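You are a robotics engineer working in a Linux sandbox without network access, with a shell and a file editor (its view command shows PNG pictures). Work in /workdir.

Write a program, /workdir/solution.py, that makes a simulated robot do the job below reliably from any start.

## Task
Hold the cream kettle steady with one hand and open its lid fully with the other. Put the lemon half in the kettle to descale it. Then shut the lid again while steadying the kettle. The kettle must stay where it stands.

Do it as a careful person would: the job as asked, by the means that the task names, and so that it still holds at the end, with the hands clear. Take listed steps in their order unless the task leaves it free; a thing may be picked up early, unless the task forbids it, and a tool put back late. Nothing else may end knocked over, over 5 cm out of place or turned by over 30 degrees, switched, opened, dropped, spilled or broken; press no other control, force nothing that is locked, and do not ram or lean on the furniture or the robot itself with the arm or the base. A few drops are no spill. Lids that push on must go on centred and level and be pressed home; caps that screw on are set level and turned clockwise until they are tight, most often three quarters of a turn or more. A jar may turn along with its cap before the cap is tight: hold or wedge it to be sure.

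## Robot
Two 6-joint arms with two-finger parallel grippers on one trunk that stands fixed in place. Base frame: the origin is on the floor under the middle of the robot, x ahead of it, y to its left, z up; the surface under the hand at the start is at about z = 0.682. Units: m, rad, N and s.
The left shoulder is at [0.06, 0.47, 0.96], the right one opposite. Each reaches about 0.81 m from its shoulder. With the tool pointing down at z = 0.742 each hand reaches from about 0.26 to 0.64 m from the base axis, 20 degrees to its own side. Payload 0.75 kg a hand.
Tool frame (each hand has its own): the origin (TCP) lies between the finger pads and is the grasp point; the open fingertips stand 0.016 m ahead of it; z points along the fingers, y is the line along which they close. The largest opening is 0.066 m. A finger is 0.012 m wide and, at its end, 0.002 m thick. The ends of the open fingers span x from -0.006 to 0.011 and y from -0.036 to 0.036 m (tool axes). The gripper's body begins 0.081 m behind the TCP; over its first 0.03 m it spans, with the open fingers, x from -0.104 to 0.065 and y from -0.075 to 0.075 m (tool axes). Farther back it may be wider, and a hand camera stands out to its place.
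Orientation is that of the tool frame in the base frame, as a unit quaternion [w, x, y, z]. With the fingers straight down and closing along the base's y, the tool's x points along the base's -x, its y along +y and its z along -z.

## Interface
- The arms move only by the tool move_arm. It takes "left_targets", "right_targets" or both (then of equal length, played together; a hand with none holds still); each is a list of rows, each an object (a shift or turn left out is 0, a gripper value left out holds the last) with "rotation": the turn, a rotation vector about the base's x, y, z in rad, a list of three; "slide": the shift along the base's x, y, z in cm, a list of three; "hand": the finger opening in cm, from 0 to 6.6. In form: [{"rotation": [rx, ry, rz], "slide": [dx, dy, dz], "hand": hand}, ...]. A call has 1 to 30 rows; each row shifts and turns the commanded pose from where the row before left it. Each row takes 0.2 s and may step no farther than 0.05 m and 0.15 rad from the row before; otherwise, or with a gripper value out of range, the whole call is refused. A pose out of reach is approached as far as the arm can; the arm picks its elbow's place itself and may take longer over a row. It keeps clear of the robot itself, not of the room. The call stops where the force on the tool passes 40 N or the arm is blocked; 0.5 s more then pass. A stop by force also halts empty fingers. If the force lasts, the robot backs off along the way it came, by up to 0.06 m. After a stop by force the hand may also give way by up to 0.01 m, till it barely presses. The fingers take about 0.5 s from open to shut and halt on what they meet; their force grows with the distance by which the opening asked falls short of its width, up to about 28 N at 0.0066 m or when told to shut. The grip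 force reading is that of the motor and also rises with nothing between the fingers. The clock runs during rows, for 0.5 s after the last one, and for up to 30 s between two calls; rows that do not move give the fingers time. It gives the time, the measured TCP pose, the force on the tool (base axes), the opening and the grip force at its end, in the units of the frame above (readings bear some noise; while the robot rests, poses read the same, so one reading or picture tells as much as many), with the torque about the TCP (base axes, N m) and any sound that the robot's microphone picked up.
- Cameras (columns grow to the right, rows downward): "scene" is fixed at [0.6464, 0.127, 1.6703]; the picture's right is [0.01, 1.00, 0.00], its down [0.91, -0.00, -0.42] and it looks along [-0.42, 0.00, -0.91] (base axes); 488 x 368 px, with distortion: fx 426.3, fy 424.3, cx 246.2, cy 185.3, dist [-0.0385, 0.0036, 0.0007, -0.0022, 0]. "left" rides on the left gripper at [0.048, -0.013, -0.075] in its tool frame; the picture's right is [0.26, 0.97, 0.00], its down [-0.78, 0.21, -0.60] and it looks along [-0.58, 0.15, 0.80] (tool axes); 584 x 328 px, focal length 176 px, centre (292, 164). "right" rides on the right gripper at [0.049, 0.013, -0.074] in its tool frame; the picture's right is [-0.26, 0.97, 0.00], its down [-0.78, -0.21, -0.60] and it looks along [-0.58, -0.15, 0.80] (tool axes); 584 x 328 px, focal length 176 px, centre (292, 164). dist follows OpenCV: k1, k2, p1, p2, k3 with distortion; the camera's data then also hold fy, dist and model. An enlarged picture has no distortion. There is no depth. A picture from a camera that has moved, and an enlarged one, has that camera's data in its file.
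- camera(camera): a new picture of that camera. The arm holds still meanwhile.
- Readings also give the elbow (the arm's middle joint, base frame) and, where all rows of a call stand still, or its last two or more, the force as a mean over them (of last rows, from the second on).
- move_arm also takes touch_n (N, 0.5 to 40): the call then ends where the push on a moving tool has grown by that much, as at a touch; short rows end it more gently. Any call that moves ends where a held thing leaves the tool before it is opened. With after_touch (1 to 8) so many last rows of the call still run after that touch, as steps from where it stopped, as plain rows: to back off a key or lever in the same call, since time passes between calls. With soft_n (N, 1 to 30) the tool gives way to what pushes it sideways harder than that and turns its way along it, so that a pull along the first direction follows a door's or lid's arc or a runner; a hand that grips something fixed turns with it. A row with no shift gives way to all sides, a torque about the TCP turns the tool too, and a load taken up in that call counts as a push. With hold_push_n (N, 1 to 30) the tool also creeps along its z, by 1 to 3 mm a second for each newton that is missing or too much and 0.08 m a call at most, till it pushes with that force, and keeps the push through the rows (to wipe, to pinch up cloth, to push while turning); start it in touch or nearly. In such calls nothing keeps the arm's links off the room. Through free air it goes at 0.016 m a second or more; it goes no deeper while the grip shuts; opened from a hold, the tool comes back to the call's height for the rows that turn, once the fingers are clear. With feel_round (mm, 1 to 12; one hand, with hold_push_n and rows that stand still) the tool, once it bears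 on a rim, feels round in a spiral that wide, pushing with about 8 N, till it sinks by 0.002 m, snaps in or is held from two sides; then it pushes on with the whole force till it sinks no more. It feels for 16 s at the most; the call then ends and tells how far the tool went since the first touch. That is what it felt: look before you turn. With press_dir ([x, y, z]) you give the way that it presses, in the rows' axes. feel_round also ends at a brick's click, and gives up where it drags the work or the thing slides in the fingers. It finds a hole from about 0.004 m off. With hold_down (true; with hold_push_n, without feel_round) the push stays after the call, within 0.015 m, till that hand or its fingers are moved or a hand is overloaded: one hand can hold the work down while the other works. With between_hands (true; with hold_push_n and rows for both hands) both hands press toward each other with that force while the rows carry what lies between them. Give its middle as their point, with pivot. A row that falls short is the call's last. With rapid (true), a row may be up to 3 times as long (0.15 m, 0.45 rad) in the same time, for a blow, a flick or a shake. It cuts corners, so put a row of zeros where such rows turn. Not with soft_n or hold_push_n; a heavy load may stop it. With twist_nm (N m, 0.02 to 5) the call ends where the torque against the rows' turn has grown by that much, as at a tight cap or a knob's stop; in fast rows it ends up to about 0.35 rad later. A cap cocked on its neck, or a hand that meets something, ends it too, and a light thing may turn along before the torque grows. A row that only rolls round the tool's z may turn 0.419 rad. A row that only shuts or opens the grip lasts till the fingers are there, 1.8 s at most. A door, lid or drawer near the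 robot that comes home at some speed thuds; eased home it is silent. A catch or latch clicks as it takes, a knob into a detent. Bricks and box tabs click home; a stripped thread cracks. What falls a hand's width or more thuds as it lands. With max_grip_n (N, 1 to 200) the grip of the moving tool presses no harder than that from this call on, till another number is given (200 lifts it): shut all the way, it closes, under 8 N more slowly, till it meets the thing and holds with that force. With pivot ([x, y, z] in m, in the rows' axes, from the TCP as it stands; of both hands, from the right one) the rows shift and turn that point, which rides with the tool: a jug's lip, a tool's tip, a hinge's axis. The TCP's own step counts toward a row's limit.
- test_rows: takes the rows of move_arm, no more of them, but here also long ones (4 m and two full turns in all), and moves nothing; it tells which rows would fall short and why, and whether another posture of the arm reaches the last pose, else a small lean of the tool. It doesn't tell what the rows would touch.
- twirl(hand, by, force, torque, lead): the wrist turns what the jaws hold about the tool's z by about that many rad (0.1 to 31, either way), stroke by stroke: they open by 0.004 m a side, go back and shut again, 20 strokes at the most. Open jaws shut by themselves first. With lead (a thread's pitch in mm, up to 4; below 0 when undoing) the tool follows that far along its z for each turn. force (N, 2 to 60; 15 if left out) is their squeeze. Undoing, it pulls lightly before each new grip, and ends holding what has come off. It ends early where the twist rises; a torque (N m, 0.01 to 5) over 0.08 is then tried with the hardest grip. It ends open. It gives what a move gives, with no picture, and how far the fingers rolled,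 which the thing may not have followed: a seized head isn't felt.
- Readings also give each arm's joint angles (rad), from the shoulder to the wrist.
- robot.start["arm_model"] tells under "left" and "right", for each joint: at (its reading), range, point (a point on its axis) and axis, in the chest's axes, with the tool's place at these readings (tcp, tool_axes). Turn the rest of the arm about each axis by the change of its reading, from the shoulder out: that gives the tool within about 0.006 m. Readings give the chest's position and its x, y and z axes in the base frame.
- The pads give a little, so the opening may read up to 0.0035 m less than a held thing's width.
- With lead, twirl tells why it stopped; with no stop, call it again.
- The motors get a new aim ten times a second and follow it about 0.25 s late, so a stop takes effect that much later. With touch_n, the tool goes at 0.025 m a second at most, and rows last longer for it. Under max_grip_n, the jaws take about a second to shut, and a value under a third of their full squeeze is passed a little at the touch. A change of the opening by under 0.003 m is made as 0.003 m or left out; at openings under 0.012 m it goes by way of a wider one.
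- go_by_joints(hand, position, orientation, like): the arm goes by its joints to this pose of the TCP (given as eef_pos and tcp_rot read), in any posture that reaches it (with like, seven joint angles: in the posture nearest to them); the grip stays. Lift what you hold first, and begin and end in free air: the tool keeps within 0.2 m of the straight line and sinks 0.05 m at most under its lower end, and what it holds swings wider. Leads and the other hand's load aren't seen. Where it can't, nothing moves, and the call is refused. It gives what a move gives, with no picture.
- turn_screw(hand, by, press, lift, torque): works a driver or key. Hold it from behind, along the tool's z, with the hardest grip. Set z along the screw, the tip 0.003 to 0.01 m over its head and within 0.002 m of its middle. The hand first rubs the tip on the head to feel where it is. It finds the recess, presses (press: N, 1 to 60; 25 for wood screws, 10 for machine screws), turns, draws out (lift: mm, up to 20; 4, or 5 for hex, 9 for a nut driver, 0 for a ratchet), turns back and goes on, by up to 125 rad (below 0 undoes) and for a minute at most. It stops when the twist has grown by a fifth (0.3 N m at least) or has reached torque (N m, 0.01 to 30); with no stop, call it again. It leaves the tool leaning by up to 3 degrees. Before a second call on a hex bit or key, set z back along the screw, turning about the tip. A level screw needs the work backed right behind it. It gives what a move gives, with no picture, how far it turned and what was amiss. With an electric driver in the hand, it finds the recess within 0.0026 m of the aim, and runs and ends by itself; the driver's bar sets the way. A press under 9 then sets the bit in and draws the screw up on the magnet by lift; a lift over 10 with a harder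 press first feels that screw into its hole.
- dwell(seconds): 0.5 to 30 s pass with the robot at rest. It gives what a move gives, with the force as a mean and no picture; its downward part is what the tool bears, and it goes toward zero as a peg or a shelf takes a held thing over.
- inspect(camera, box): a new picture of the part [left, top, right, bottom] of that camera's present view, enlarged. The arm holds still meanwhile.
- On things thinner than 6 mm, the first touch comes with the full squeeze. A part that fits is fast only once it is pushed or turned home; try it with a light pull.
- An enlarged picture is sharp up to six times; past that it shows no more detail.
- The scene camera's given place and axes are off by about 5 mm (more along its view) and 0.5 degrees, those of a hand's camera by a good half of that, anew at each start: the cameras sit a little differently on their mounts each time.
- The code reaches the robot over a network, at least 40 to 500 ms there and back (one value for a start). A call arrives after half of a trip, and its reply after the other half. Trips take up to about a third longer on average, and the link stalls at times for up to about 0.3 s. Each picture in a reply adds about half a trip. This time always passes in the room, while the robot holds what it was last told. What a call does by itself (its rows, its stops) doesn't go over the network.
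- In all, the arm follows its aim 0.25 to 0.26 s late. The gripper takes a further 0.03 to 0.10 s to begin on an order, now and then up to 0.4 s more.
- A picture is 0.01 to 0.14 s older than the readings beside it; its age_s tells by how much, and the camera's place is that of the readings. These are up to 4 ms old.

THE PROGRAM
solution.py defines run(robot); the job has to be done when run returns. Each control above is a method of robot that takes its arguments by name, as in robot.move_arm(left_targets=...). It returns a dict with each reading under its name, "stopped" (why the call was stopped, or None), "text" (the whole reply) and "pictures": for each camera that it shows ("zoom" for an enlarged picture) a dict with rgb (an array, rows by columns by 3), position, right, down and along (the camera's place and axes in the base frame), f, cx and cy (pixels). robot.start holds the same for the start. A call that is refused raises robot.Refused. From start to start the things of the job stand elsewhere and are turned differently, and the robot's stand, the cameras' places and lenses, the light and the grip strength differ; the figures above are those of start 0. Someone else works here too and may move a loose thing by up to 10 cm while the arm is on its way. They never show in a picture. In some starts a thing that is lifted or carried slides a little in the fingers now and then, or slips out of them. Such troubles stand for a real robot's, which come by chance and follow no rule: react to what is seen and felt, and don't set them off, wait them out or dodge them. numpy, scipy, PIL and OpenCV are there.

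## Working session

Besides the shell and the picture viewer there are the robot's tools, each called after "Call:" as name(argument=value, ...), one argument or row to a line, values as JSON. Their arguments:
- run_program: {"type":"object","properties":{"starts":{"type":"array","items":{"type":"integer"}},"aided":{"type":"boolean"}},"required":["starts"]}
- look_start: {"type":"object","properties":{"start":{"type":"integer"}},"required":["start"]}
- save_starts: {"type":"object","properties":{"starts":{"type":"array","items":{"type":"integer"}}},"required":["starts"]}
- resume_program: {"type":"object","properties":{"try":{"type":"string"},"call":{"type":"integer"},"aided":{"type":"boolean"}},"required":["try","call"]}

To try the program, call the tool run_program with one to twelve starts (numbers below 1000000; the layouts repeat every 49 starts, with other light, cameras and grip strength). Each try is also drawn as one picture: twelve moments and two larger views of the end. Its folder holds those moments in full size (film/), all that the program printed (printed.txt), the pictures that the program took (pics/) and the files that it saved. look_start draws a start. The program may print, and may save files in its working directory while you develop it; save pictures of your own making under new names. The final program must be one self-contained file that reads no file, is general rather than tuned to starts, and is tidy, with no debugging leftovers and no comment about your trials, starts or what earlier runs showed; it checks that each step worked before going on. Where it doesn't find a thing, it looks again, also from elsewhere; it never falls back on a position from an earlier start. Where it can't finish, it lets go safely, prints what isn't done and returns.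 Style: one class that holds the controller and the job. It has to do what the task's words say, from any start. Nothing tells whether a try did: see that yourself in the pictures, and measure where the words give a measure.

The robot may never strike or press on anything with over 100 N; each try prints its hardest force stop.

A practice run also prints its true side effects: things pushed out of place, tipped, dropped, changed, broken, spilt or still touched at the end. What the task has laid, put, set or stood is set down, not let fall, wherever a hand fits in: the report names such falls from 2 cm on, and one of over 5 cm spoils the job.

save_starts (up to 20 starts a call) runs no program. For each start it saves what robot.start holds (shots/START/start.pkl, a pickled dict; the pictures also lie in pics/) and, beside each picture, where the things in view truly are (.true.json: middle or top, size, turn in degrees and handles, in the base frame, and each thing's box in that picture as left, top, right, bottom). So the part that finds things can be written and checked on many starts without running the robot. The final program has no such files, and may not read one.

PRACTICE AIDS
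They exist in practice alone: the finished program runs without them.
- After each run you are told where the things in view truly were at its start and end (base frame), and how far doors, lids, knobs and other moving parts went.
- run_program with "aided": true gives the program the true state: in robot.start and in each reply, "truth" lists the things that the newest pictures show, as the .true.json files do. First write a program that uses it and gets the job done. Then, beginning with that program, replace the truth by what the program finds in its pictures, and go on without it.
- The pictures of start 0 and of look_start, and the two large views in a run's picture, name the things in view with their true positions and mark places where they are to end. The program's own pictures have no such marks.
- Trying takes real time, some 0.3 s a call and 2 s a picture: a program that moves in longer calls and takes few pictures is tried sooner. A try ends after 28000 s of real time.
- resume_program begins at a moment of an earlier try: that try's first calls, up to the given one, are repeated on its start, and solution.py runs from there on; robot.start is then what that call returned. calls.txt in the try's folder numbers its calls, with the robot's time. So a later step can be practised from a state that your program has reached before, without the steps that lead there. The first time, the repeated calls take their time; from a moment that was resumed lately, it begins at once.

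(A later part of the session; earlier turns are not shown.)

```bash
cd /workdir; cat src/b_planner.py
```

```text
# ---------------------------------------------------------------- grips

STANDOFF = 0.09
HANDLE_GAP, KNOB_GAP, DROP_GAP = 0.044, 0.048, 0.06
UNLATCHED = 0.2
SLOT = np.array([-0.0525, 0.0, 0.1985])  # between the rim and the lid's front edge, behind the spout
FORK_AXES = np.stack([Y, Z, X], 1)  # level, pointing at the handle, one finger above the other
FORK_LIDS = np.radians([2.0, 12.0, 25.0, 45.0, 65.0, 83.0])
FORK_TURNS = [0.0, 0.08, 0.25, 0.55, 0.85, 1.0]  # shares of the way from the first pose to the last
FORK_DEPTHS = [0.0, 0.2, 0.4, 0.65, 0.85, 1.0]


def to_base(kettle, position, turn):
    """Poses in kettle axes as poses in the base frame."""
    yaw = spin(2, kettle[2])
    return position @ yaw.T + [kettle[0], kettle[1], COUNTER], yaw @ turn


def backed(position, turn, distance):
    return position - np.asarray(distance)[..., None] * turn[..., 2], turn


def raised(position, turn, height):
    return position + height * Z, turn


def handle_pose(grip):
    turn = tool_turn(grip["azimuth"], grip["elevation"], grip["flip"], HANDLE_TANGENTS[grip["at"]])
    return backed(HANDLE[grip["at"]], turn @ spin(2, grip["roll"]), grip["shy"])


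def knob_pose(grip, lid):
    """The tool on the knob; it turns with the lid by the share `follow`, the rest slips in the pads."""
    slip = (1 - grip["follow"]) * grip["sweep"] / 2
    normal = turned(spin(1, slip), Z)
    turn = spin(1, grip["follow"] * lid) @ tool_turn(grip["azimuth"], grip["elevation"], grip["flip"], normal)
    return backed(swung(KNOB, lid), turn, 0.005)


def fork_pose(grip, lid, gap=WIDE, tip=None):
    """The tool with its lower fingertip under the lid at this angle, or at the point `tip`."""
    share, depth = np.interp(lid, FORK_LIDS, FORK_TURNS), np.interp(lid, FORK_LIDS, FORK_DEPTHS)
    turn = (spin(1, grip["pitch"] + share * (grip["last_pitch"] - grip["pitch"]))
            @ spin(2, grip["skew"] + share * grip["veer"]) @ spin(0, share * grip["roll"]) @ FORK_AXES)
    if tip is None:
        lever = 0.101 + depth * (grip["lever"] - 0.101)
        tip = swung(np.stack(np.broadcast_arrays(HINGE[0] - lever, 0.0, LID_BOTTOM), -1), lid)
    tip = tip + (0.01 * np.sin(grip["skew"]) * (1 - depth) + grip["aside"] * depth)[..., None] * Y
    lower = turned(turn, FINGERTIP * Z - np.asarray(gap)[..., None] / 2 * Y)
    turn = turn @ spin(2, (1 - grip["flip"]) * np.pi / 2)
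    return tip - lower - 0.0025 * turn[..., 0], turn


def lemon_pose(grip, lemon):
    """The tool with its fingertips just above the counter on both sides of the lemon."""
    turn = tool_turn(grip["azimuth"], grip["elevation"], grip["flip"])
    height = COUNTER + 0.002 + 0.007 * np.cos(grip["elevation"])
    tip = np.stack(np.broadcast_arrays(lemon[0], lemon[1], height), -1)
    return tip + 0.01 * turn[..., 2] * (X + Y) - FINGERTIP * turn[..., 2] - 0.0025 * turn[..., 0], turn


def drop_pose(grip, lowered=True):
    """The tool with the lemon in the kettle's mouth or, before it is lowered, clear above the rim."""
    turn = tool_turn(grip["azimuth"], grip["elevation"], grip["flip"]) @ spin(2, grip["roll"])
    height = RIM_TOP + (grip["height"] if lowered else 0.042)
    return backed(np.stack(np.broadcast_arrays(-grip["ahead"], 0.0, height), -1), turn, grip["shy"])


# ---------------------------------------------------------------- planning

def candidates(**axes):
    """Every combination of these values, as columns that broadcast along a track."""
    return {name: values[:, None] for name, values in zip(axes, grid(*axes.values()))}


def only(grips, wanted):
    return {name: column[wanted.ravel()] for name, column in grips.items()}


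def around(step):
    return np.radians(np.arange(0.0, 360.0, step))


def joined(*poses):
    """Poses of all candidates, one after the other along the track."""
    shapes = [np.broadcast_shapes(position.shape[:-1], turn.shape[:-2]) for position, turn in poses]
    return (np.concatenate([np.broadcast_to(p, s + (3,)) for (p, _), s in zip(poses, shapes)], 1),
            np.concatenate([np.broadcast_to(t, s + (3, 3)) for (_, t), s in zip(poses, shapes)], 1))


def rank(hand, grips, track, gaps, lids, kettle, dislike, touching=False, keep=300):
    """The grips whose track the arm can follow with all but the touching balls clear, best first."""
    stretch = np.linalg.norm(track[0] - TOOL * track[1][..., 2] - SHOULDER[hand], axis=-1).max(1)
    near = np.flatnonzero(stretch < 0.596)
    joints = np.concatenate([inverse(hand, track[0][near], track[1][near], bend) for bend in (1, -1)])
    source = np.tile(near, 2)
    room, bent = limit_room(joints).min(1), np.abs(joints[..., 4]).min(1)
    smooth = np.abs(np.diff(joints, axis=1)).max((1, 2)) < 1.2
    cost = (dislike[source, 0] + shortfall(-stretch[source], -0.51, 0.03) + shortfall(room, 0.45, 0.25)
            + shortfall(-stretch[source], -0.575, 0.006) + shortfall(bent, 0.55, 0.18)
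            + 0.03 * np.abs(joints[:, 0, [3, 5]]).sum(1))
    usable = np.flatnonzero(smooth & (room > 0.12) & (bent > 0.2))
    usable = usable[np.argsort(cost[usable])]
    gaps = np.broadcast_to(gaps, track[0].shape[:2])
    touching = np.broadcast_to(touching, (len(stretch), len(BALLS)))
    plans = []
    while len(usable) and len(plans) < keep:
        batch, usable = usable[:1000], usable[1000:]
        balls = arm_balls(hand, joints[batch], gaps[source[batch]])
        rooms = np.where(touching[source[batch], None], 1.0, clearance(balls, kettle, lids)).min((1, 2))
        plans += [SimpleNamespace(hand=hand, cost=cost[k] + shortfall(room, 0.012, 0.007), joints=joints[k], balls=swept,
                                  grip={name: column[source[k], 0] for name, column in grips.items()})
                  for k, room, swept in zip(batch, rooms, balls) if room > 0.001]
    return sorted(plans, key=lambda plan: plan.cost)[:keep]


def handle_plans(hand, kettle):
    grips = candidates(at=[6, 8, 10, 13, 16, 19, 22], azimuth=around(7.5),
                       elevation=np.radians([0, 12, 24, 36, 48, 60]), flip=[1, -1],
                       roll=[-0.35, 0.0, 0.35], shy=[-0.003, 0.006])
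    grips = only(grips, np.abs((handle_pose(grips)[1][..., 2] * HANDLE_TANGENTS[grips["at"]]).sum(-1)) < 0.8)
    pose = handle_pose(grips)
    slant = np.abs((pose[1][..., 2] * HANDLE_TANGENTS[grips["at"]]).sum(-1))
    track = joined(backed(*pose, STANDOFF), backed(*pose, 0.04), pose, pose)
    dislike = shortfall(-slant, -0.4, 0.25) + 0.3 * (grips["flip"] < 0) + 3.0 * (grips["roll"] != 0) + 2.0 * (grips["shy"] > 0)
    lids, gaps = np.array([0.0, 0.0, 0.0, OPEN]), np.array([HANDLE_GAP] * 3 + [0.034])
    return rank(hand, grips, to_base(kettle, *track), gaps, lids, kettle, dislike, BALLS < 2, 600)


def knob_plans(hand, kettle, sweep):
    """Grips on the knob that take the lid from shut to the angle `sweep`."""
    whole = sweep == OPEN
    grips = candidates(azimuth=around(12), elevation=np.radians([17, 22, 30, 38, 46, 55, 65, 78]),
                       follow=np.linspace(0.0, 1.0, 6 if whole else 1), flip=[1, -1], sweep=[sweep])
    lids = np.linspace(0.0, sweep, 7 if whole else 2)
    swing = knob_pose(grips, lids)
    track = joined(backed(*knob_pose(grips, lids[:1]), STANDOFF), swing,
                   backed(*knob_pose(grips, lids[-1:]), STANDOFF - 0.02))
    normals = turned(spin(1, lids), Z)
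    skew = np.abs((swing[1][..., 1] * normals).sum(-1)).max(1, keepdims=True)
    rise = -(swing[1][..., 2] * normals).sum(-1).max(1, keepdims=True)
    dislike = (skew / 0.25) ** 2 + shortfall(rise, 0.5, 0.2) + 100 * ((skew > 0.45) | (rise < 0.25))
    return rank(hand, grips, to_base(kettle, *track), KNOB_GAP, np.r_[0.0, lids, sweep], kettle, dislike, BALLS < 6)


def fork_plans(hand, kettle):
    """Ways to get one finger under the lid's front edge, lift it, and later hook it with the other."""
    toward = in_kettle_axes(kettle, SHOULDER[hand])
    side = -np.sign(toward[1])
    grips = candidates(pitch=np.radians([42, 50, 58]), skew=side * np.radians([-12, 0, 12, 24, 34, 42, 50]),
                       last_pitch=np.radians([0, 15, 30, 45]), veer=side * np.radians([-12, 0, 15]),
                       roll=side * np.radians([0, 35, 70]), lever=[0.055, 0.07], aside=side * np.array([0.0, 0.018]),
                       gap=[0.04, 0.053, WIDE], flip=[1, -1])
    position, turn = fork_pose(grips, OPEN, grips["gap"])
    hook = swung(position + turned(turn, FINGERTIP * Z + (grips["flip"] * grips["gap"] / 2)[..., None] * Y), -OPEN)
    overlap = np.minimum(LID_RADIUS - np.hypot(hook[..., 0], hook[..., 1]), hook[..., 0] - LID_FRONT)
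    wanted = (overlap > 0.008) & (hook[..., 2] > LID_TOP + 0.006) & (turn[..., 0, 2] > 0.4)
    grips, overlap = only(grips, wanted), overlap[wanted][:, None]
    entry = fork_pose(grips, FORK_LIDS[:1], tip=SLOT)
    last = fork_pose(grips, FORK_LIDS[-1:])
    track = joined(backed(*entry, STANDOFF), entry, fork_pose(grips, FORK_LIDS),
                   fork_pose(grips, np.array([OPEN]), grips["gap"]), backed(*last, 0.03), backed(*last, 0.07))
    lids = np.r_[AJAR, AJAR, np.minimum(FORK_LIDS, OPEN), OPEN, OPEN, OPEN]
    gaps = np.where(np.arange(len(lids)) == len(lids) - 3, grips["gap"], WIDE)
    dislike = ((grips["skew"] / 0.45) ** 2 + shortfall(grips["pitch"], 0.87, 0.14) + (grips["roll"] / 1.2) ** 2
               + (grips["veer"] / 0.6) ** 2 + shortfall(overlap, 0.018, 0.008) + 5 * grips["gap"])
    lower_finger = (BALLS < 14) & (BALLS % 2 == (grips["flip"] > 0))
    return rank(hand, grips, to_base(kettle, *track), gaps, lids, kettle, dislike, lower_finger)


def pick_plans(hand, kettle, lemon):
    grips = candidates(azimuth=around(10), elevation=np.radians([44, 50, 57, 65, 75, 85]), flip=[1, -1])
    pose = lemon_pose(grips, lemon)
    track = joined(backed(*pose, STANDOFF), backed(*pose, 0.05), pose, raised(*pose, 0.06))
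    dislike = shortfall(grips["elevation"], 1.1, 0.3) + 0.5 * (grips["flip"] < 0)
    return rank(hand, grips, track, WIDE, OPEN, kettle, dislike, BALLS < 10)


def drop_plans(hand, kettle):
    grips = candidates(azimuth=around(10), elevation=np.radians([15, 25, 35, 45, 57, 70]), flip=[1, -1],
                       height=[-0.014, 0.0, 0.012, 0.024, 0.034], ahead=[0.008, 0.018], shy=[0.003, 0.012],
                       roll=[-0.5, 0.0, 0.5])
    above = drop_pose(grips, False)
    track = joined(backed(*above, STANDOFF), above, drop_pose(grips))
    dislike = (((grips["height"] + 0.014) / 0.025) ** 2 + 0.5 * (grips["flip"] < 0)
               + 100 * (grips["ahead"] + grips["shy"] - 0.011) + 2 * np.abs(grips["roll"]))
    return rank(hand, grips, to_base(kettle, *track), DROP_GAP, OPEN, kettle, dislike, keep=1000)


def best_beside(plans, other):
    """The best of these plans that stays clear of the other arm's balls, with its cost there."""
    best, least = None, np.inf
    for plan in plans:
        if plan.cost >= least:
            break
        room = room_between(plan.balls, other).min()
        cost = plan.cost + shortfall(room, 0.035, 0.015)
        if room > 0.008 and cost < least:
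            best, least = plan, cost
    return best, least


def plan_lid(kettle):
    """Which hand holds the handle and how, and how the other one works the lid."""
    best = SimpleNamespace(cost=80.0, hold=None)
    for holder in HANDS:
        holds, opener = handle_plans(holder, kettle), OTHER[holder]
        if not holds:
            continue
        ways = ([knob_plans(opener, kettle, OPEN)], [knob_plans(opener, kettle, UNLATCHED), fork_plans(opener, kettle)])
        for hold in holds:
            for way in ways:
                cost = hold.cost + 4.0 * (len(way) - 1)
                if not all(way) or cost + sum(plans[0].cost for plans in way) >= best.cost:
                    continue
                chosen, costs = zip(*[best_beside(plans, hold.balls[-1]) for plans in way])
                if cost + sum(costs) < best.cost:
                    best = SimpleNamespace(cost=cost + sum(costs), hold=hold, knob=chosen[0],
                                           fork=chosen[1] if len(way) > 1 else None)
    return best if best.hold else None


def least_cost(plans):
    return plans[0].cost if plans else np.inf


def relay_plans(hand, kettle, lemon):
    """Ways to move the lemon low over the counter to a place where the other hand can take it."""
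    xs, ys = SAFE_FRONT + 0.03 * np.arange(4), -0.09 + 0.03 * np.arange(7)
    places = np.stack(grid(xs, ys), 1)
    room = kettle_distance(in_kettle_axes(kettle, np.c_[places, np.full(len(places), COUNTER + LEMON_RADIUS)]), OPEN)
    taking = np.array([least_cost(pick_plans(OTHER[hand], kettle, place)) for place in places])
    grips = candidates(place=np.flatnonzero((room > 0.06) & np.isfinite(taking)), azimuth=around(15),
                       elevation=np.radians([50, 60, 70, 82]), flip=[1, -1])
    grips["x"], grips["y"] = np.moveaxis(places[grips["place"]], -1, 0)
    share = np.linspace(0.0, 1.0, 6)
    way = lemon_pose(grips, [lemon[0] + share * (grips["x"] - lemon[0]), lemon[1] + share * (grips["y"] - lemon[1])])
    track = joined(backed(*lemon_pose(grips, lemon), STANDOFF), way,
                   backed(*lemon_pose(grips, [grips["x"], grips["y"]]), STANDOFF))
    dislike = taking[grips["place"]] + shortfall(grips["elevation"], 1.1, 0.3) + 0.5 * (grips["flip"] < 0)
    return rank(hand, grips, track, WIDE, OPEN, kettle, dislike, BALLS < 10, 20)


def plan_lemon(kettle, lemon, holder, holder_balls):
    """Which hand takes the lemon where, and whether the hand on the handle may stay there."""
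    picks = {hand: pick_plans(hand, kettle, lemon) for hand in HANDS}
    drops = {hand: drop_plans(hand, kettle) for hand in HANDS}
    options = [(least_cost(picks[hand]) + least_cost(drops[hand]) + 2.0, picks[hand][0], drops[hand][0], False)
               for hand in HANDS if picks[hand] and drops[hand]]
    if holder:
        (pick, first), (drop, second) = (best_beside(plans[OTHER[holder]], holder_balls) for plans in (picks, drops))
        options.append((first + second, pick, drop, True))
    for hand in HANDS:
        if picks[hand] and least_cost(drops[OTHER[hand]]) + 7.0 < min((option[0] for option in options), default=np.inf):
            options += [(relay.cost + least_cost(drops[OTHER[hand]]) + 7.0, relay, None, False)
                        for relay in relay_plans(hand, kettle, lemon)[:1]]
    cost, pick, drop, holding = min(options, key=lambda option: option[0], default=(np.inf, None, None, False))
    return SimpleNamespace(pick=pick, drop=drop, holding=holding) if np.isfinite(cost) else None
```

```bash
cd /workdir; cat src/c_vision.py
```

```text
# ---------------------------------------------------------------- outlines

# The estimated state: the things' places, the joints' reading errors and the cameras' mounts.
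KETTLE, LID, LEMON = slice(0, 3), 3, slice(4, 6)
SLACK = {"left": slice(6, 12), "right": slice(12, 18)}
MOUNT = {"left": slice(18, 24), "right": slice(24, 30), "scene": slice(30, 36)}
SLACK_SPREAD = np.radians([1.0, 1.0, 1.0, 3.0, 3.0, 3.0])
STATE_SPREAD = np.r_[np.full(6, 1e-4), SLACK_SPREAD, SLACK_SPREAD,
                     np.tile(np.repeat([0.0025, 0.004], 3), 2), np.repeat([0.006, 0.008], 3)]

# Kinds of edge, by how much it counts that the outside is brighter, darker or less yellow.
DARK, CREAM, BRIGHT, EITHER, YELLOW = np.array(
    [[1.0, 0.3, 0.0], [0.7, 1.0, 1.0], [0.0, 1.0, 0.0], [1.0, 1.0, 0.0], [0.0, 0.0, 0.5]])
ON_KETTLE, ON_LID, ON_LEMON, ON_TOOL = range(4)

# The edges of the right hand's fingers as its camera sees them, y counted from the pad.
FINGER_EDGES = np.array([[[0.0179, -0.02, -0.028], [0.0094, -0.003, 0.0125]],
                         [[-0.001, 0.0, 0.0109], [-0.0112, 0.0, -0.0389]],
                         [[0.0094, 0.003, 0.0125], [0.0179, 0.02, -0.028]],
                         [[-0.0063, 0.0, -0.0443], [-0.0018, 0.0, 0.0021]]])


def rings(radii, heights, count=48):
    angles = np.linspace(0.0, 2 * np.pi, count, endpoint=False)
    return np.vstack([np.c_[radius * np.cos(angles), radius * np.sin(angles), np.full(count, height)]
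                      for radius, height in zip(radii, heights)])


QUARTER = np.linspace(0.0, np.pi / 2, 7)
BODY_CLOUD = rings(BODY_RADII, BODY_HEIGHTS)
RIM_CLOUD = rings([RIM_RADIUS] * 2, [BODY_HEIGHTS[-1], RIM_TOP])
LID_CLOUD = np.maximum(rings(LID_RADIUS * np.array([1.0, 1.0, 0.94, 0.75, 0.4]),
                             [0.197, 0.199, 0.201, 0.2026, 0.2038]), [LID_FRONT, -1.0, 0.0])
PLUG_CLOUD = np.maximum(rings([0.053], [LID_BOTTOM]), [LID_FRONT + 0.004, -1.0, 0.0])
KNOB_CLOUD = KNOB + rings(KNOB_RADIUS - 0.004 * (1 - np.sin(2 * QUARTER)), 0.004 * np.cos(2 * QUARTER), 24)
LEMON_CLOUD = rings(LEMON_RADIUS * np.cos(QUARTER), 0.026 * np.sin(QUARTER), 32)
SPOUT_ANGLES = np.linspace(-0.9, 0.9, 25)
SPOUT_RADII = RIM_RADIUS + 0.0209 * np.exp(-np.abs(SPOUT_ANGLES / 0.3027) ** 1.9)
SPOUT_EDGE = np.c_[-SPOUT_RADII * np.cos(SPOUT_ANGLES), SPOUT_RADII * np.sin(SPOUT_ANGLES), np.full(25, 0.1945)]


def edge(points, tangents, kind, carrier, keep=slice(None)):
    """Outline samples as rows of point, tangent (clockwise in the picture), kind and carrier."""
    return np.c_[points, unit(tangents), np.tile(np.r_[kind, carrier], (len(points), 1))][keep]


def silhouette(cloud, eye, spacing):
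    """Points and tangents along the outline of a convex cloud as seen from the eye."""
    along = unit(cloud.mean(0) - eye)
    right = unit(np.cross(along, [0.6, 0.48, 0.64]))
    rays = cloud - eye
    flat = np.c_[rays @ right, rays @ np.cross(along, right)] / np.maximum(rays @ along, 1e-3)[:, None]
    corners = cv2.convexHull(1000 * flat.astype(np.float32), returnPoints=False)[:, 0]
    loop = cloud[np.r_[corners, corners[0]]]
    points = resample(loop, int(np.linalg.norm(np.diff(loop, axis=0), axis=1).sum() / spacing) + 2)[:-1]
    return points, np.roll(points, -1, 0) - np.roll(points, 1, 0)


def behind_kettle(points, eye, lid):
    """Which of these points, in kettle axes, the body or the lid hides from the eye."""
    steps = np.r_[np.arange(0.002, 0.03, 0.004), np.arange(0.03, 0.26, 0.008)]
    steps = np.minimum(steps, np.linalg.norm(eye - points, axis=1)[:, None])
    probes = points[:, None] + unit(eye - points)[:, None] * steps[..., None]
    height, shut = probes[..., 2], swung(probes, -lid)
    wall = np.interp(height, BODY_HEIGHTS, BODY_RADII) - 0.0025
    in_body = (np.hypot(probes[..., 0], probes[..., 1]) < wall) & (height < RIM_TOP - 0.002)
    in_lid = ((np.hypot(shut[..., 0], shut[..., 1]) < LID_RADIUS - 0.002) & (shut[..., 0] > LID_FRONT + 0.002)
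              & (shut[..., 2] > 0.194) & (shut[..., 2] < 0.203))
    return (in_body | in_lid).any(1)


def kettle_outline(state, view):
    eye, lid = in_kettle_axes(state, eye_of(state, view)), state[LID]
    body, tangents = silhouette(BODY_CLOUD, eye, 0.006)
    foot = body[:, 2] < BODY_HEIGHTS[0] + 0.001
    parts = [edge(body, tangents, BRIGHT, ON_KETTLE, foot),
             edge(body, tangents, CREAM, ON_KETTLE, ~foot & (body[:, 2] < 0.175))]
    rim, tangents = silhouette(RIM_CLOUD, eye, 0.005)
    shown = (rim[:, 0] > -0.025) & ((rim[:, 2] < BODY_HEIGHTS[-1] + 0.001) | (lid > 0.3))
    parts += [edge(rim, tangents, EITHER, ON_KETTLE, shown),
              edge(SPOUT_EDGE, np.gradient(SPOUT_EDGE, axis=0), EITHER, ON_KETTLE)]
    for sense in (1, -1):
        outward = unit(np.cross(sense * HANDLE_TANGENTS, HANDLE - eye))
        parts.append(edge(HANDLE + HANDLE_RADIUS * outward, sense * HANDLE_TANGENTS, DARK, ON_KETTLE))
    cloud = np.vstack([LID_CLOUD, PLUG_CLOUD]) if lid > 0.3 else LID_CLOUD
    brim, tangents = silhouette(cloud, swung(eye, -lid), 0.005)
    parts += [edge(brim, tangents, DARK, ON_LID, (brim[:, 0] > LID_FRONT + 0.002) | (lid > 0.3)),
              edge(*silhouette(KNOB_CLOUD, swung(eye, -lid), 0.003), EITHER, ON_LID)]
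    outline = np.vstack(parts)
    points = np.where(outline[:, 9:] == ON_LID, swung(outline[:, :3], lid), outline[:, :3])
    return outline[~behind_kettle(points, eye, lid)]


def lemon_outline(state, view):
    eye, place = eye_of(state, view), np.r_[state[LEMON], COUNTER]
    points, tangents = silhouette(LEMON_CLOUD, eye - place, 0.003)
    hidden = behind_kettle(in_kettle_axes(state, points + place), in_kettle_axes(state, eye), state[LID])
    return edge(points, tangents, YELLOW, ON_LEMON, ~hidden)


def finger_outline(state, view):
    mirror = -SIDE[view.camera]
    ends = (FINGER_EDGES + np.array([-1, -1, 1, 1])[:, None, None] * view.gap / 2 * Y) * [1.0, mirror, 1.0]
    return np.vstack([edge(np.linspace(start, end, 14), np.tile(mirror * (end - start), (14, 1)), DARK, ON_TOOL)
                      for start, end in ends])


# ---------------------------------------------------------------- pictures

def camera_error(state, view):
    """The turn and shift that take the camera from where it is reported to where it is."""
    mount, given = state[MOUNT[view.camera]], np.asarray(view.picture["position"])
    turn = Rotation.from_rotvec(mount[3:]).as_matrix()
    if view.camera == "scene":
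        return turn, given + mount[:3] - turn @ given
    (read_at, true_at), (read, true) = forward(
        view.camera, np.array([view.joints, view.joints + state[SLACK[view.camera]]]))[:2]
    turn = true @ turn @ read.T
    return turn, true_at + true @ (read.T @ (given - read_at) + mount[:3]) - turn @ given


def eye_of(state, view):
    turn, shift = camera_error(state, view)
    return turn @ view.picture["position"] + shift


def placed(state, view, points, carriers):
    """Outline points in the base frame."""
    if carriers[0] == ON_TOOL:
        position, turn = forward(view.camera, view.joints + state[SLACK[view.camera]])[:2]
        return points @ turn.T + position
    if carriers[0] == ON_LEMON:
        return points + np.r_[state[LEMON], COUNTER]
    points = np.where(carriers[:, None] == ON_LID, swung(points, state[LID]), points)
    return points @ spin(2, state[2]).T + [state[0], state[1], COUNTER]


def camera_axes(picture):
    return np.array([picture["right"], picture["down"], picture["along"]], float)


def pixels(state, view, points):
    """Where points of the base frame appear in the picture."""
    picture = view.picture
    turn, shift = camera_error(state, view)
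    local = ((points - shift) @ turn - picture["position"]) @ camera_axes(picture).T
    x, y = np.moveaxis(local[..., :2] / np.maximum(local[..., 2:], 1e-4), -1, 0)
    k1, k2, p1, p2, k3 = picture.get("dist", np.zeros(5))
    square = np.minimum(x * x + y * y, 1.0)
    gain = 1 + square * (k1 + square * (k2 + square * k3))
    x, y = x * gain + 2 * p1 * x * y + p2 * (square + 2 * x * x), y * gain + 2 * p2 * x * y + p1 * (square + 2 * y * y)
    return np.stack([picture["cx"] + picture["f"] * x, picture["cy"] + picture.get("fy", picture["f"]) * y], -1)


def sample(image, spots):
    spots = (np.clip(spots, -10.0, 1e4) - 0.5).astype(np.float32)
    return cv2.remap(image, spots[..., 0], spots[..., 1], cv2.INTER_LINEAR, borderValue=0)


def channels(view, blur):
    """Brightness and yellowness on a logarithmic scale."""
    logs = np.log(cv2.GaussianBlur(view.picture["rgb"].astype(np.float32), (0, 0), blur) + 12)
    return np.dstack([logs.mean(2), 1.5 * (logs[..., :2].mean(2) - logs[..., 2])])


def gradients(view, blur):
    image = channels(view, blur) * np.float32(np.sqrt(blur) / 8)
    return np.dstack([cv2.Sobel(image, cv2.CV_32F, 1, 0), cv2.Sobel(image, cv2.CV_32F, 0, 1)])


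def edge_strength(slopes, spots, normals, kinds):
    """How much the picture looks like the expected edge; one row of spots for each normal."""
    slope = sample(slopes, spots)
    right, down = normals[:, None, :1], normals[:, None, 1:]
    outward = slope[..., :2] * right + slope[..., 2:] * down
    oblique = 1.5 * np.abs(slope[..., :2] * down - slope[..., 2:] * right)
    brighter, darker, paler = kinds.T[..., None]
    light = np.maximum(brighter * outward[..., 0], -darker * outward[..., 0]) - oblique[..., 0]
    return np.maximum(light, 0.0) + paler * np.maximum(-outward[..., 1] - oblique[..., 1], 0.0)


def certainty(strength):
    return (strength / (strength + 0.03)) ** 2


def visible_outline(state, view, model):
    """The samples of a model's outline that the picture shows, their pixels and their normals."""
    outline = model(state, view)
    if len(outline) == 0:
        return outline, np.zeros((0, 2)), np.zeros((0, 2))
    points = placed(state, view, outline[:, :3], outline[:, 9])
    spots = pixels(state, view, points)
    ahead = pixels(state, view, placed(state, view, outline[:, :3] + 1e-4 * outline[:, 3:6], outline[:, 9]))
    shown = ((spots > 4) & (spots < np.array(view.picture["rgb"].shape[1::-1]) - 4)).all(1)
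    if model is not finger_outline:
        eye = eye_of(state, view)
        centres, radii = view.obstacles(state)
        rays, reach = unit(points - eye), np.linalg.norm(points - eye, axis=1)
        along = np.clip(rays @ (centres - eye).T, 0.0, reach[:, None])
        missed = np.linalg.norm(eye + along[..., None] * rays[:, None] - centres, axis=2)
        shown &= (missed > radii + 0.003).all(1)
    return outline[shown], spots[shown], unit(ahead - spots)[shown, ::-1] * [1.0, -1.0]


def pixel_slopes(state, view, outline, directions):
    """How the outline's pixels move along each of these directions of the state."""
    def spots(moved):
        return pixels(moved, view, placed(moved, view, outline[:, :3], outline[:, 9]))
    here = spots(state)
    return np.stack([spots(state + 1e-3 * direction) - here for direction in directions.T], -1) / 1e-3


def nearest_edges(slopes, spots, normals, kinds, spread):
    """For each sample, the offset along its normal to the likeliest edge, and that edge's weight."""
    offsets = np.arange(-np.ceil(2.5 * spread) - 1, np.ceil(2.5 * spread) + 1.1, 0.5)
    strength = edge_strength(slopes, spots[:, None] + normals[:, None] * offsets[:, None], normals, kinds)
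    before, here, after = strength[:, :-2], strength[:, 1:-1], strength[:, 2:]
    weights = certainty(here) * ((here >= before) & (here > after)) * np.exp(-0.5 * (offsets[1:-1] / spread) ** 2)
    between = 0.25 * (before - after) / np.minimum(before - 2 * here + after, -1e-9)
    best = np.arange(len(spots)), weights.argmax(1)
    return (offsets[1:-1] + np.clip(between, -0.3, 0.3))[best], weights[best]


def refine(mean, root, view, model, slopes, step, spreads):
    """Pull the outline onto the picture's edges; the state is mean + root @ step."""
    for index, spread in enumerate(spreads):
        state = mean + root @ step
        outline, spots, normals = visible_outline(state, view, model)
        if len(outline) < 16:
            return SimpleNamespace(score=0.0, merit=0.0)
        moves = pixel_slopes(state, view, outline, root)
        design, first = (moves * normals[..., None]).sum(1), step
        for _ in range(3):
            offsets, weights = nearest_edges(slopes, spots + moves @ (step - first), normals, outline[:, 6:9], spread)
            trust = weights * min(1.0, 40 / (weights.sum() + 1e-9)) / (spreads[-1] * spread)
            information = design.T @ (design * trust[:, None]) + np.eye(len(step))
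            step = step + np.linalg.solve(information, design.T @ (trust * offsets) - step)
    return SimpleNamespace(mean=mean + root @ step, cov=root @ np.linalg.solve(information, root.T),
                           score=weights.mean(), count=len(weights), surprise=step @ step,
                           merit=weights.mean() * np.exp(-0.004 * step @ step))


def fit(mean, cov, view, model):
    """The state that best lays a model's outline on the picture, with its covariance and a score."""
    outline, spots, normals = visible_outline(mean, view, model)
    if len(outline) < 16:
        return SimpleNamespace(score=0.0, merit=0.0)
    root = np.linalg.cholesky(cov)
    moves = pixel_slopes(mean, view, outline, root)
    sizes, modes = np.linalg.svd((moves * normals[..., None]).sum(1), full_matrices=False)[1:]
    blur = np.clip(sizes[0] / np.sqrt(len(outline)) / 4, 1.0, 4.0)
    guesses = np.random.default_rng(0).normal(size=(4000, 6)) * 1.3
    guesses = (guesses * (sizes[:6] > blur * np.sqrt(len(outline)) / 2)) @ modes[:6]
    shifted = spots[:, None] + np.swapaxes(moves @ guesses.T, 1, 2)
    merits = certainty(edge_strength(gradients(view, blur), shifted, normals, outline[:, 6:9])).mean(0)
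    merits *= np.exp(-0.01 * (guesses ** 2).sum(1))
    slopes, fits = gradients(view, 1.0), []
    while len(fits) < 4 and merits.max() > 0:
        best = merits.argmax()
        fits.append(refine(mean, root, view, model, slopes, guesses[best], (2 * blur, 1 + blur, 1.6, 1.2)))
        merits[np.abs(shifted - shifted[:, best, None]).mean((0, 2)) < 2 * blur] = 0.0
    return max(fits, key=lambda found: found.merit, default=SimpleNamespace(score=0.0, merit=0.0))


def loosened(mean, cov, part, value, spread):
    """The belief with one part of the state replaced by a rough guess."""
    mean, cov = mean.copy(), cov.copy()
    mean[part] = value
    indices = np.atleast_1d(np.arange(len(mean))[part])
    cov[indices], cov[:, indices] = 0.0, 0.0
    cov[indices, indices] = np.square(spread)
    return mean, cov


def peaks(values, places, count, apart):
    """The places of the highest values, each at least this far from those before it."""
    values, found = values.copy(), []
    while len(found) < count and values.max() > 0:
        found.append(places[values.argmax()])
        values[np.linalg.norm(places - found[-1], axis=1) < apart] = 0.0
    return found


COUNTER_GRID = np.stack(grid(np.arange(0.2, 0.72, 0.005), np.arange(-0.45, 0.45, 0.005)), 1)


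def ring_spots(mean, view, radius, height):
    """The pixels of a level circle round each place of the counter's grid, one row for each angle."""
    ring = rings([radius], [COUNTER + height], 20)
    return pixels(mean, view, ring[:, None] + np.pad(COUNTER_GRID, ((0, 0), (0, 1))))


def search_kettle(mean, cov, view):
    """Find the kettle anywhere on the counter: first a dark disc at its height, then the yaw."""
    light = channels(view, 1.5)[..., 0]
    inside, outside = (ring_spots(mean, view, radius, HINGE[2]) for radius in (0.047, 0.068))
    contrast = np.clip(sample(light, outside) - sample(light, inside), -0.3, 0.6).mean(0)
    contrast *= (sample(light, inside) > 0).mean(0) > 0.7
    slopes, guesses = gradients(view, 2.0), []
    nudges = np.stack(grid([-3.0, 0.0, 3.0], [-3.0, 0.0, 3.0]), 1)
    for place in peaks(contrast, COUNTER_GRID, 6, 0.03):
        for yaw in around(10):
            guess = np.r_[place, yaw, mean[3:]]
            outline, spots, normals = visible_outline(guess, view, kettle_outline)
            if len(outline) > 60:
                strength = edge_strength(slopes, spots[:, None] + nudges, normals, outline[:, 6:9])
                guesses.append((certainty(strength).mean(0).max(), *guess[KETTLE]))
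    guesses = np.array(guesses).reshape(-1, 4)
    fits = [fit(*loosened(mean, cov, KETTLE, guess, [0.008, 0.008, 0.15]), view, kettle_outline)
            for guess in (peaks(guesses[:, 0], guesses[:, 1:], 4, 0.3) if len(guesses) else [])]
    return max(fits, key=lambda found: found.merit, default=SimpleNamespace(score=0.0))


def search_lemon(mean, cov, view):
    """Find the lemon anywhere on the counter as a yellow dome of its size."""
    yellow = channels(view, 1.0)[..., 1]
    inside, outside = (sample(yellow, ring_spots(mean, view, radius, 0.008)) for radius in (0.015, 0.036))
    contrast = np.percentile(inside, 30, axis=0) - np.maximum(np.percentile(outside, 70, axis=0), 0.0)
    fits = [fit(*loosened(mean, cov, LEMON, place, 0.006), view, lemon_outline)
            for place in peaks(np.where(contrast > 0.8, contrast, 0.0), COUNTER_GRID, 1, 0.04)]
    return max(fits, key=lambda found: found.merit, default=SimpleNamespace(score=0.0))
```

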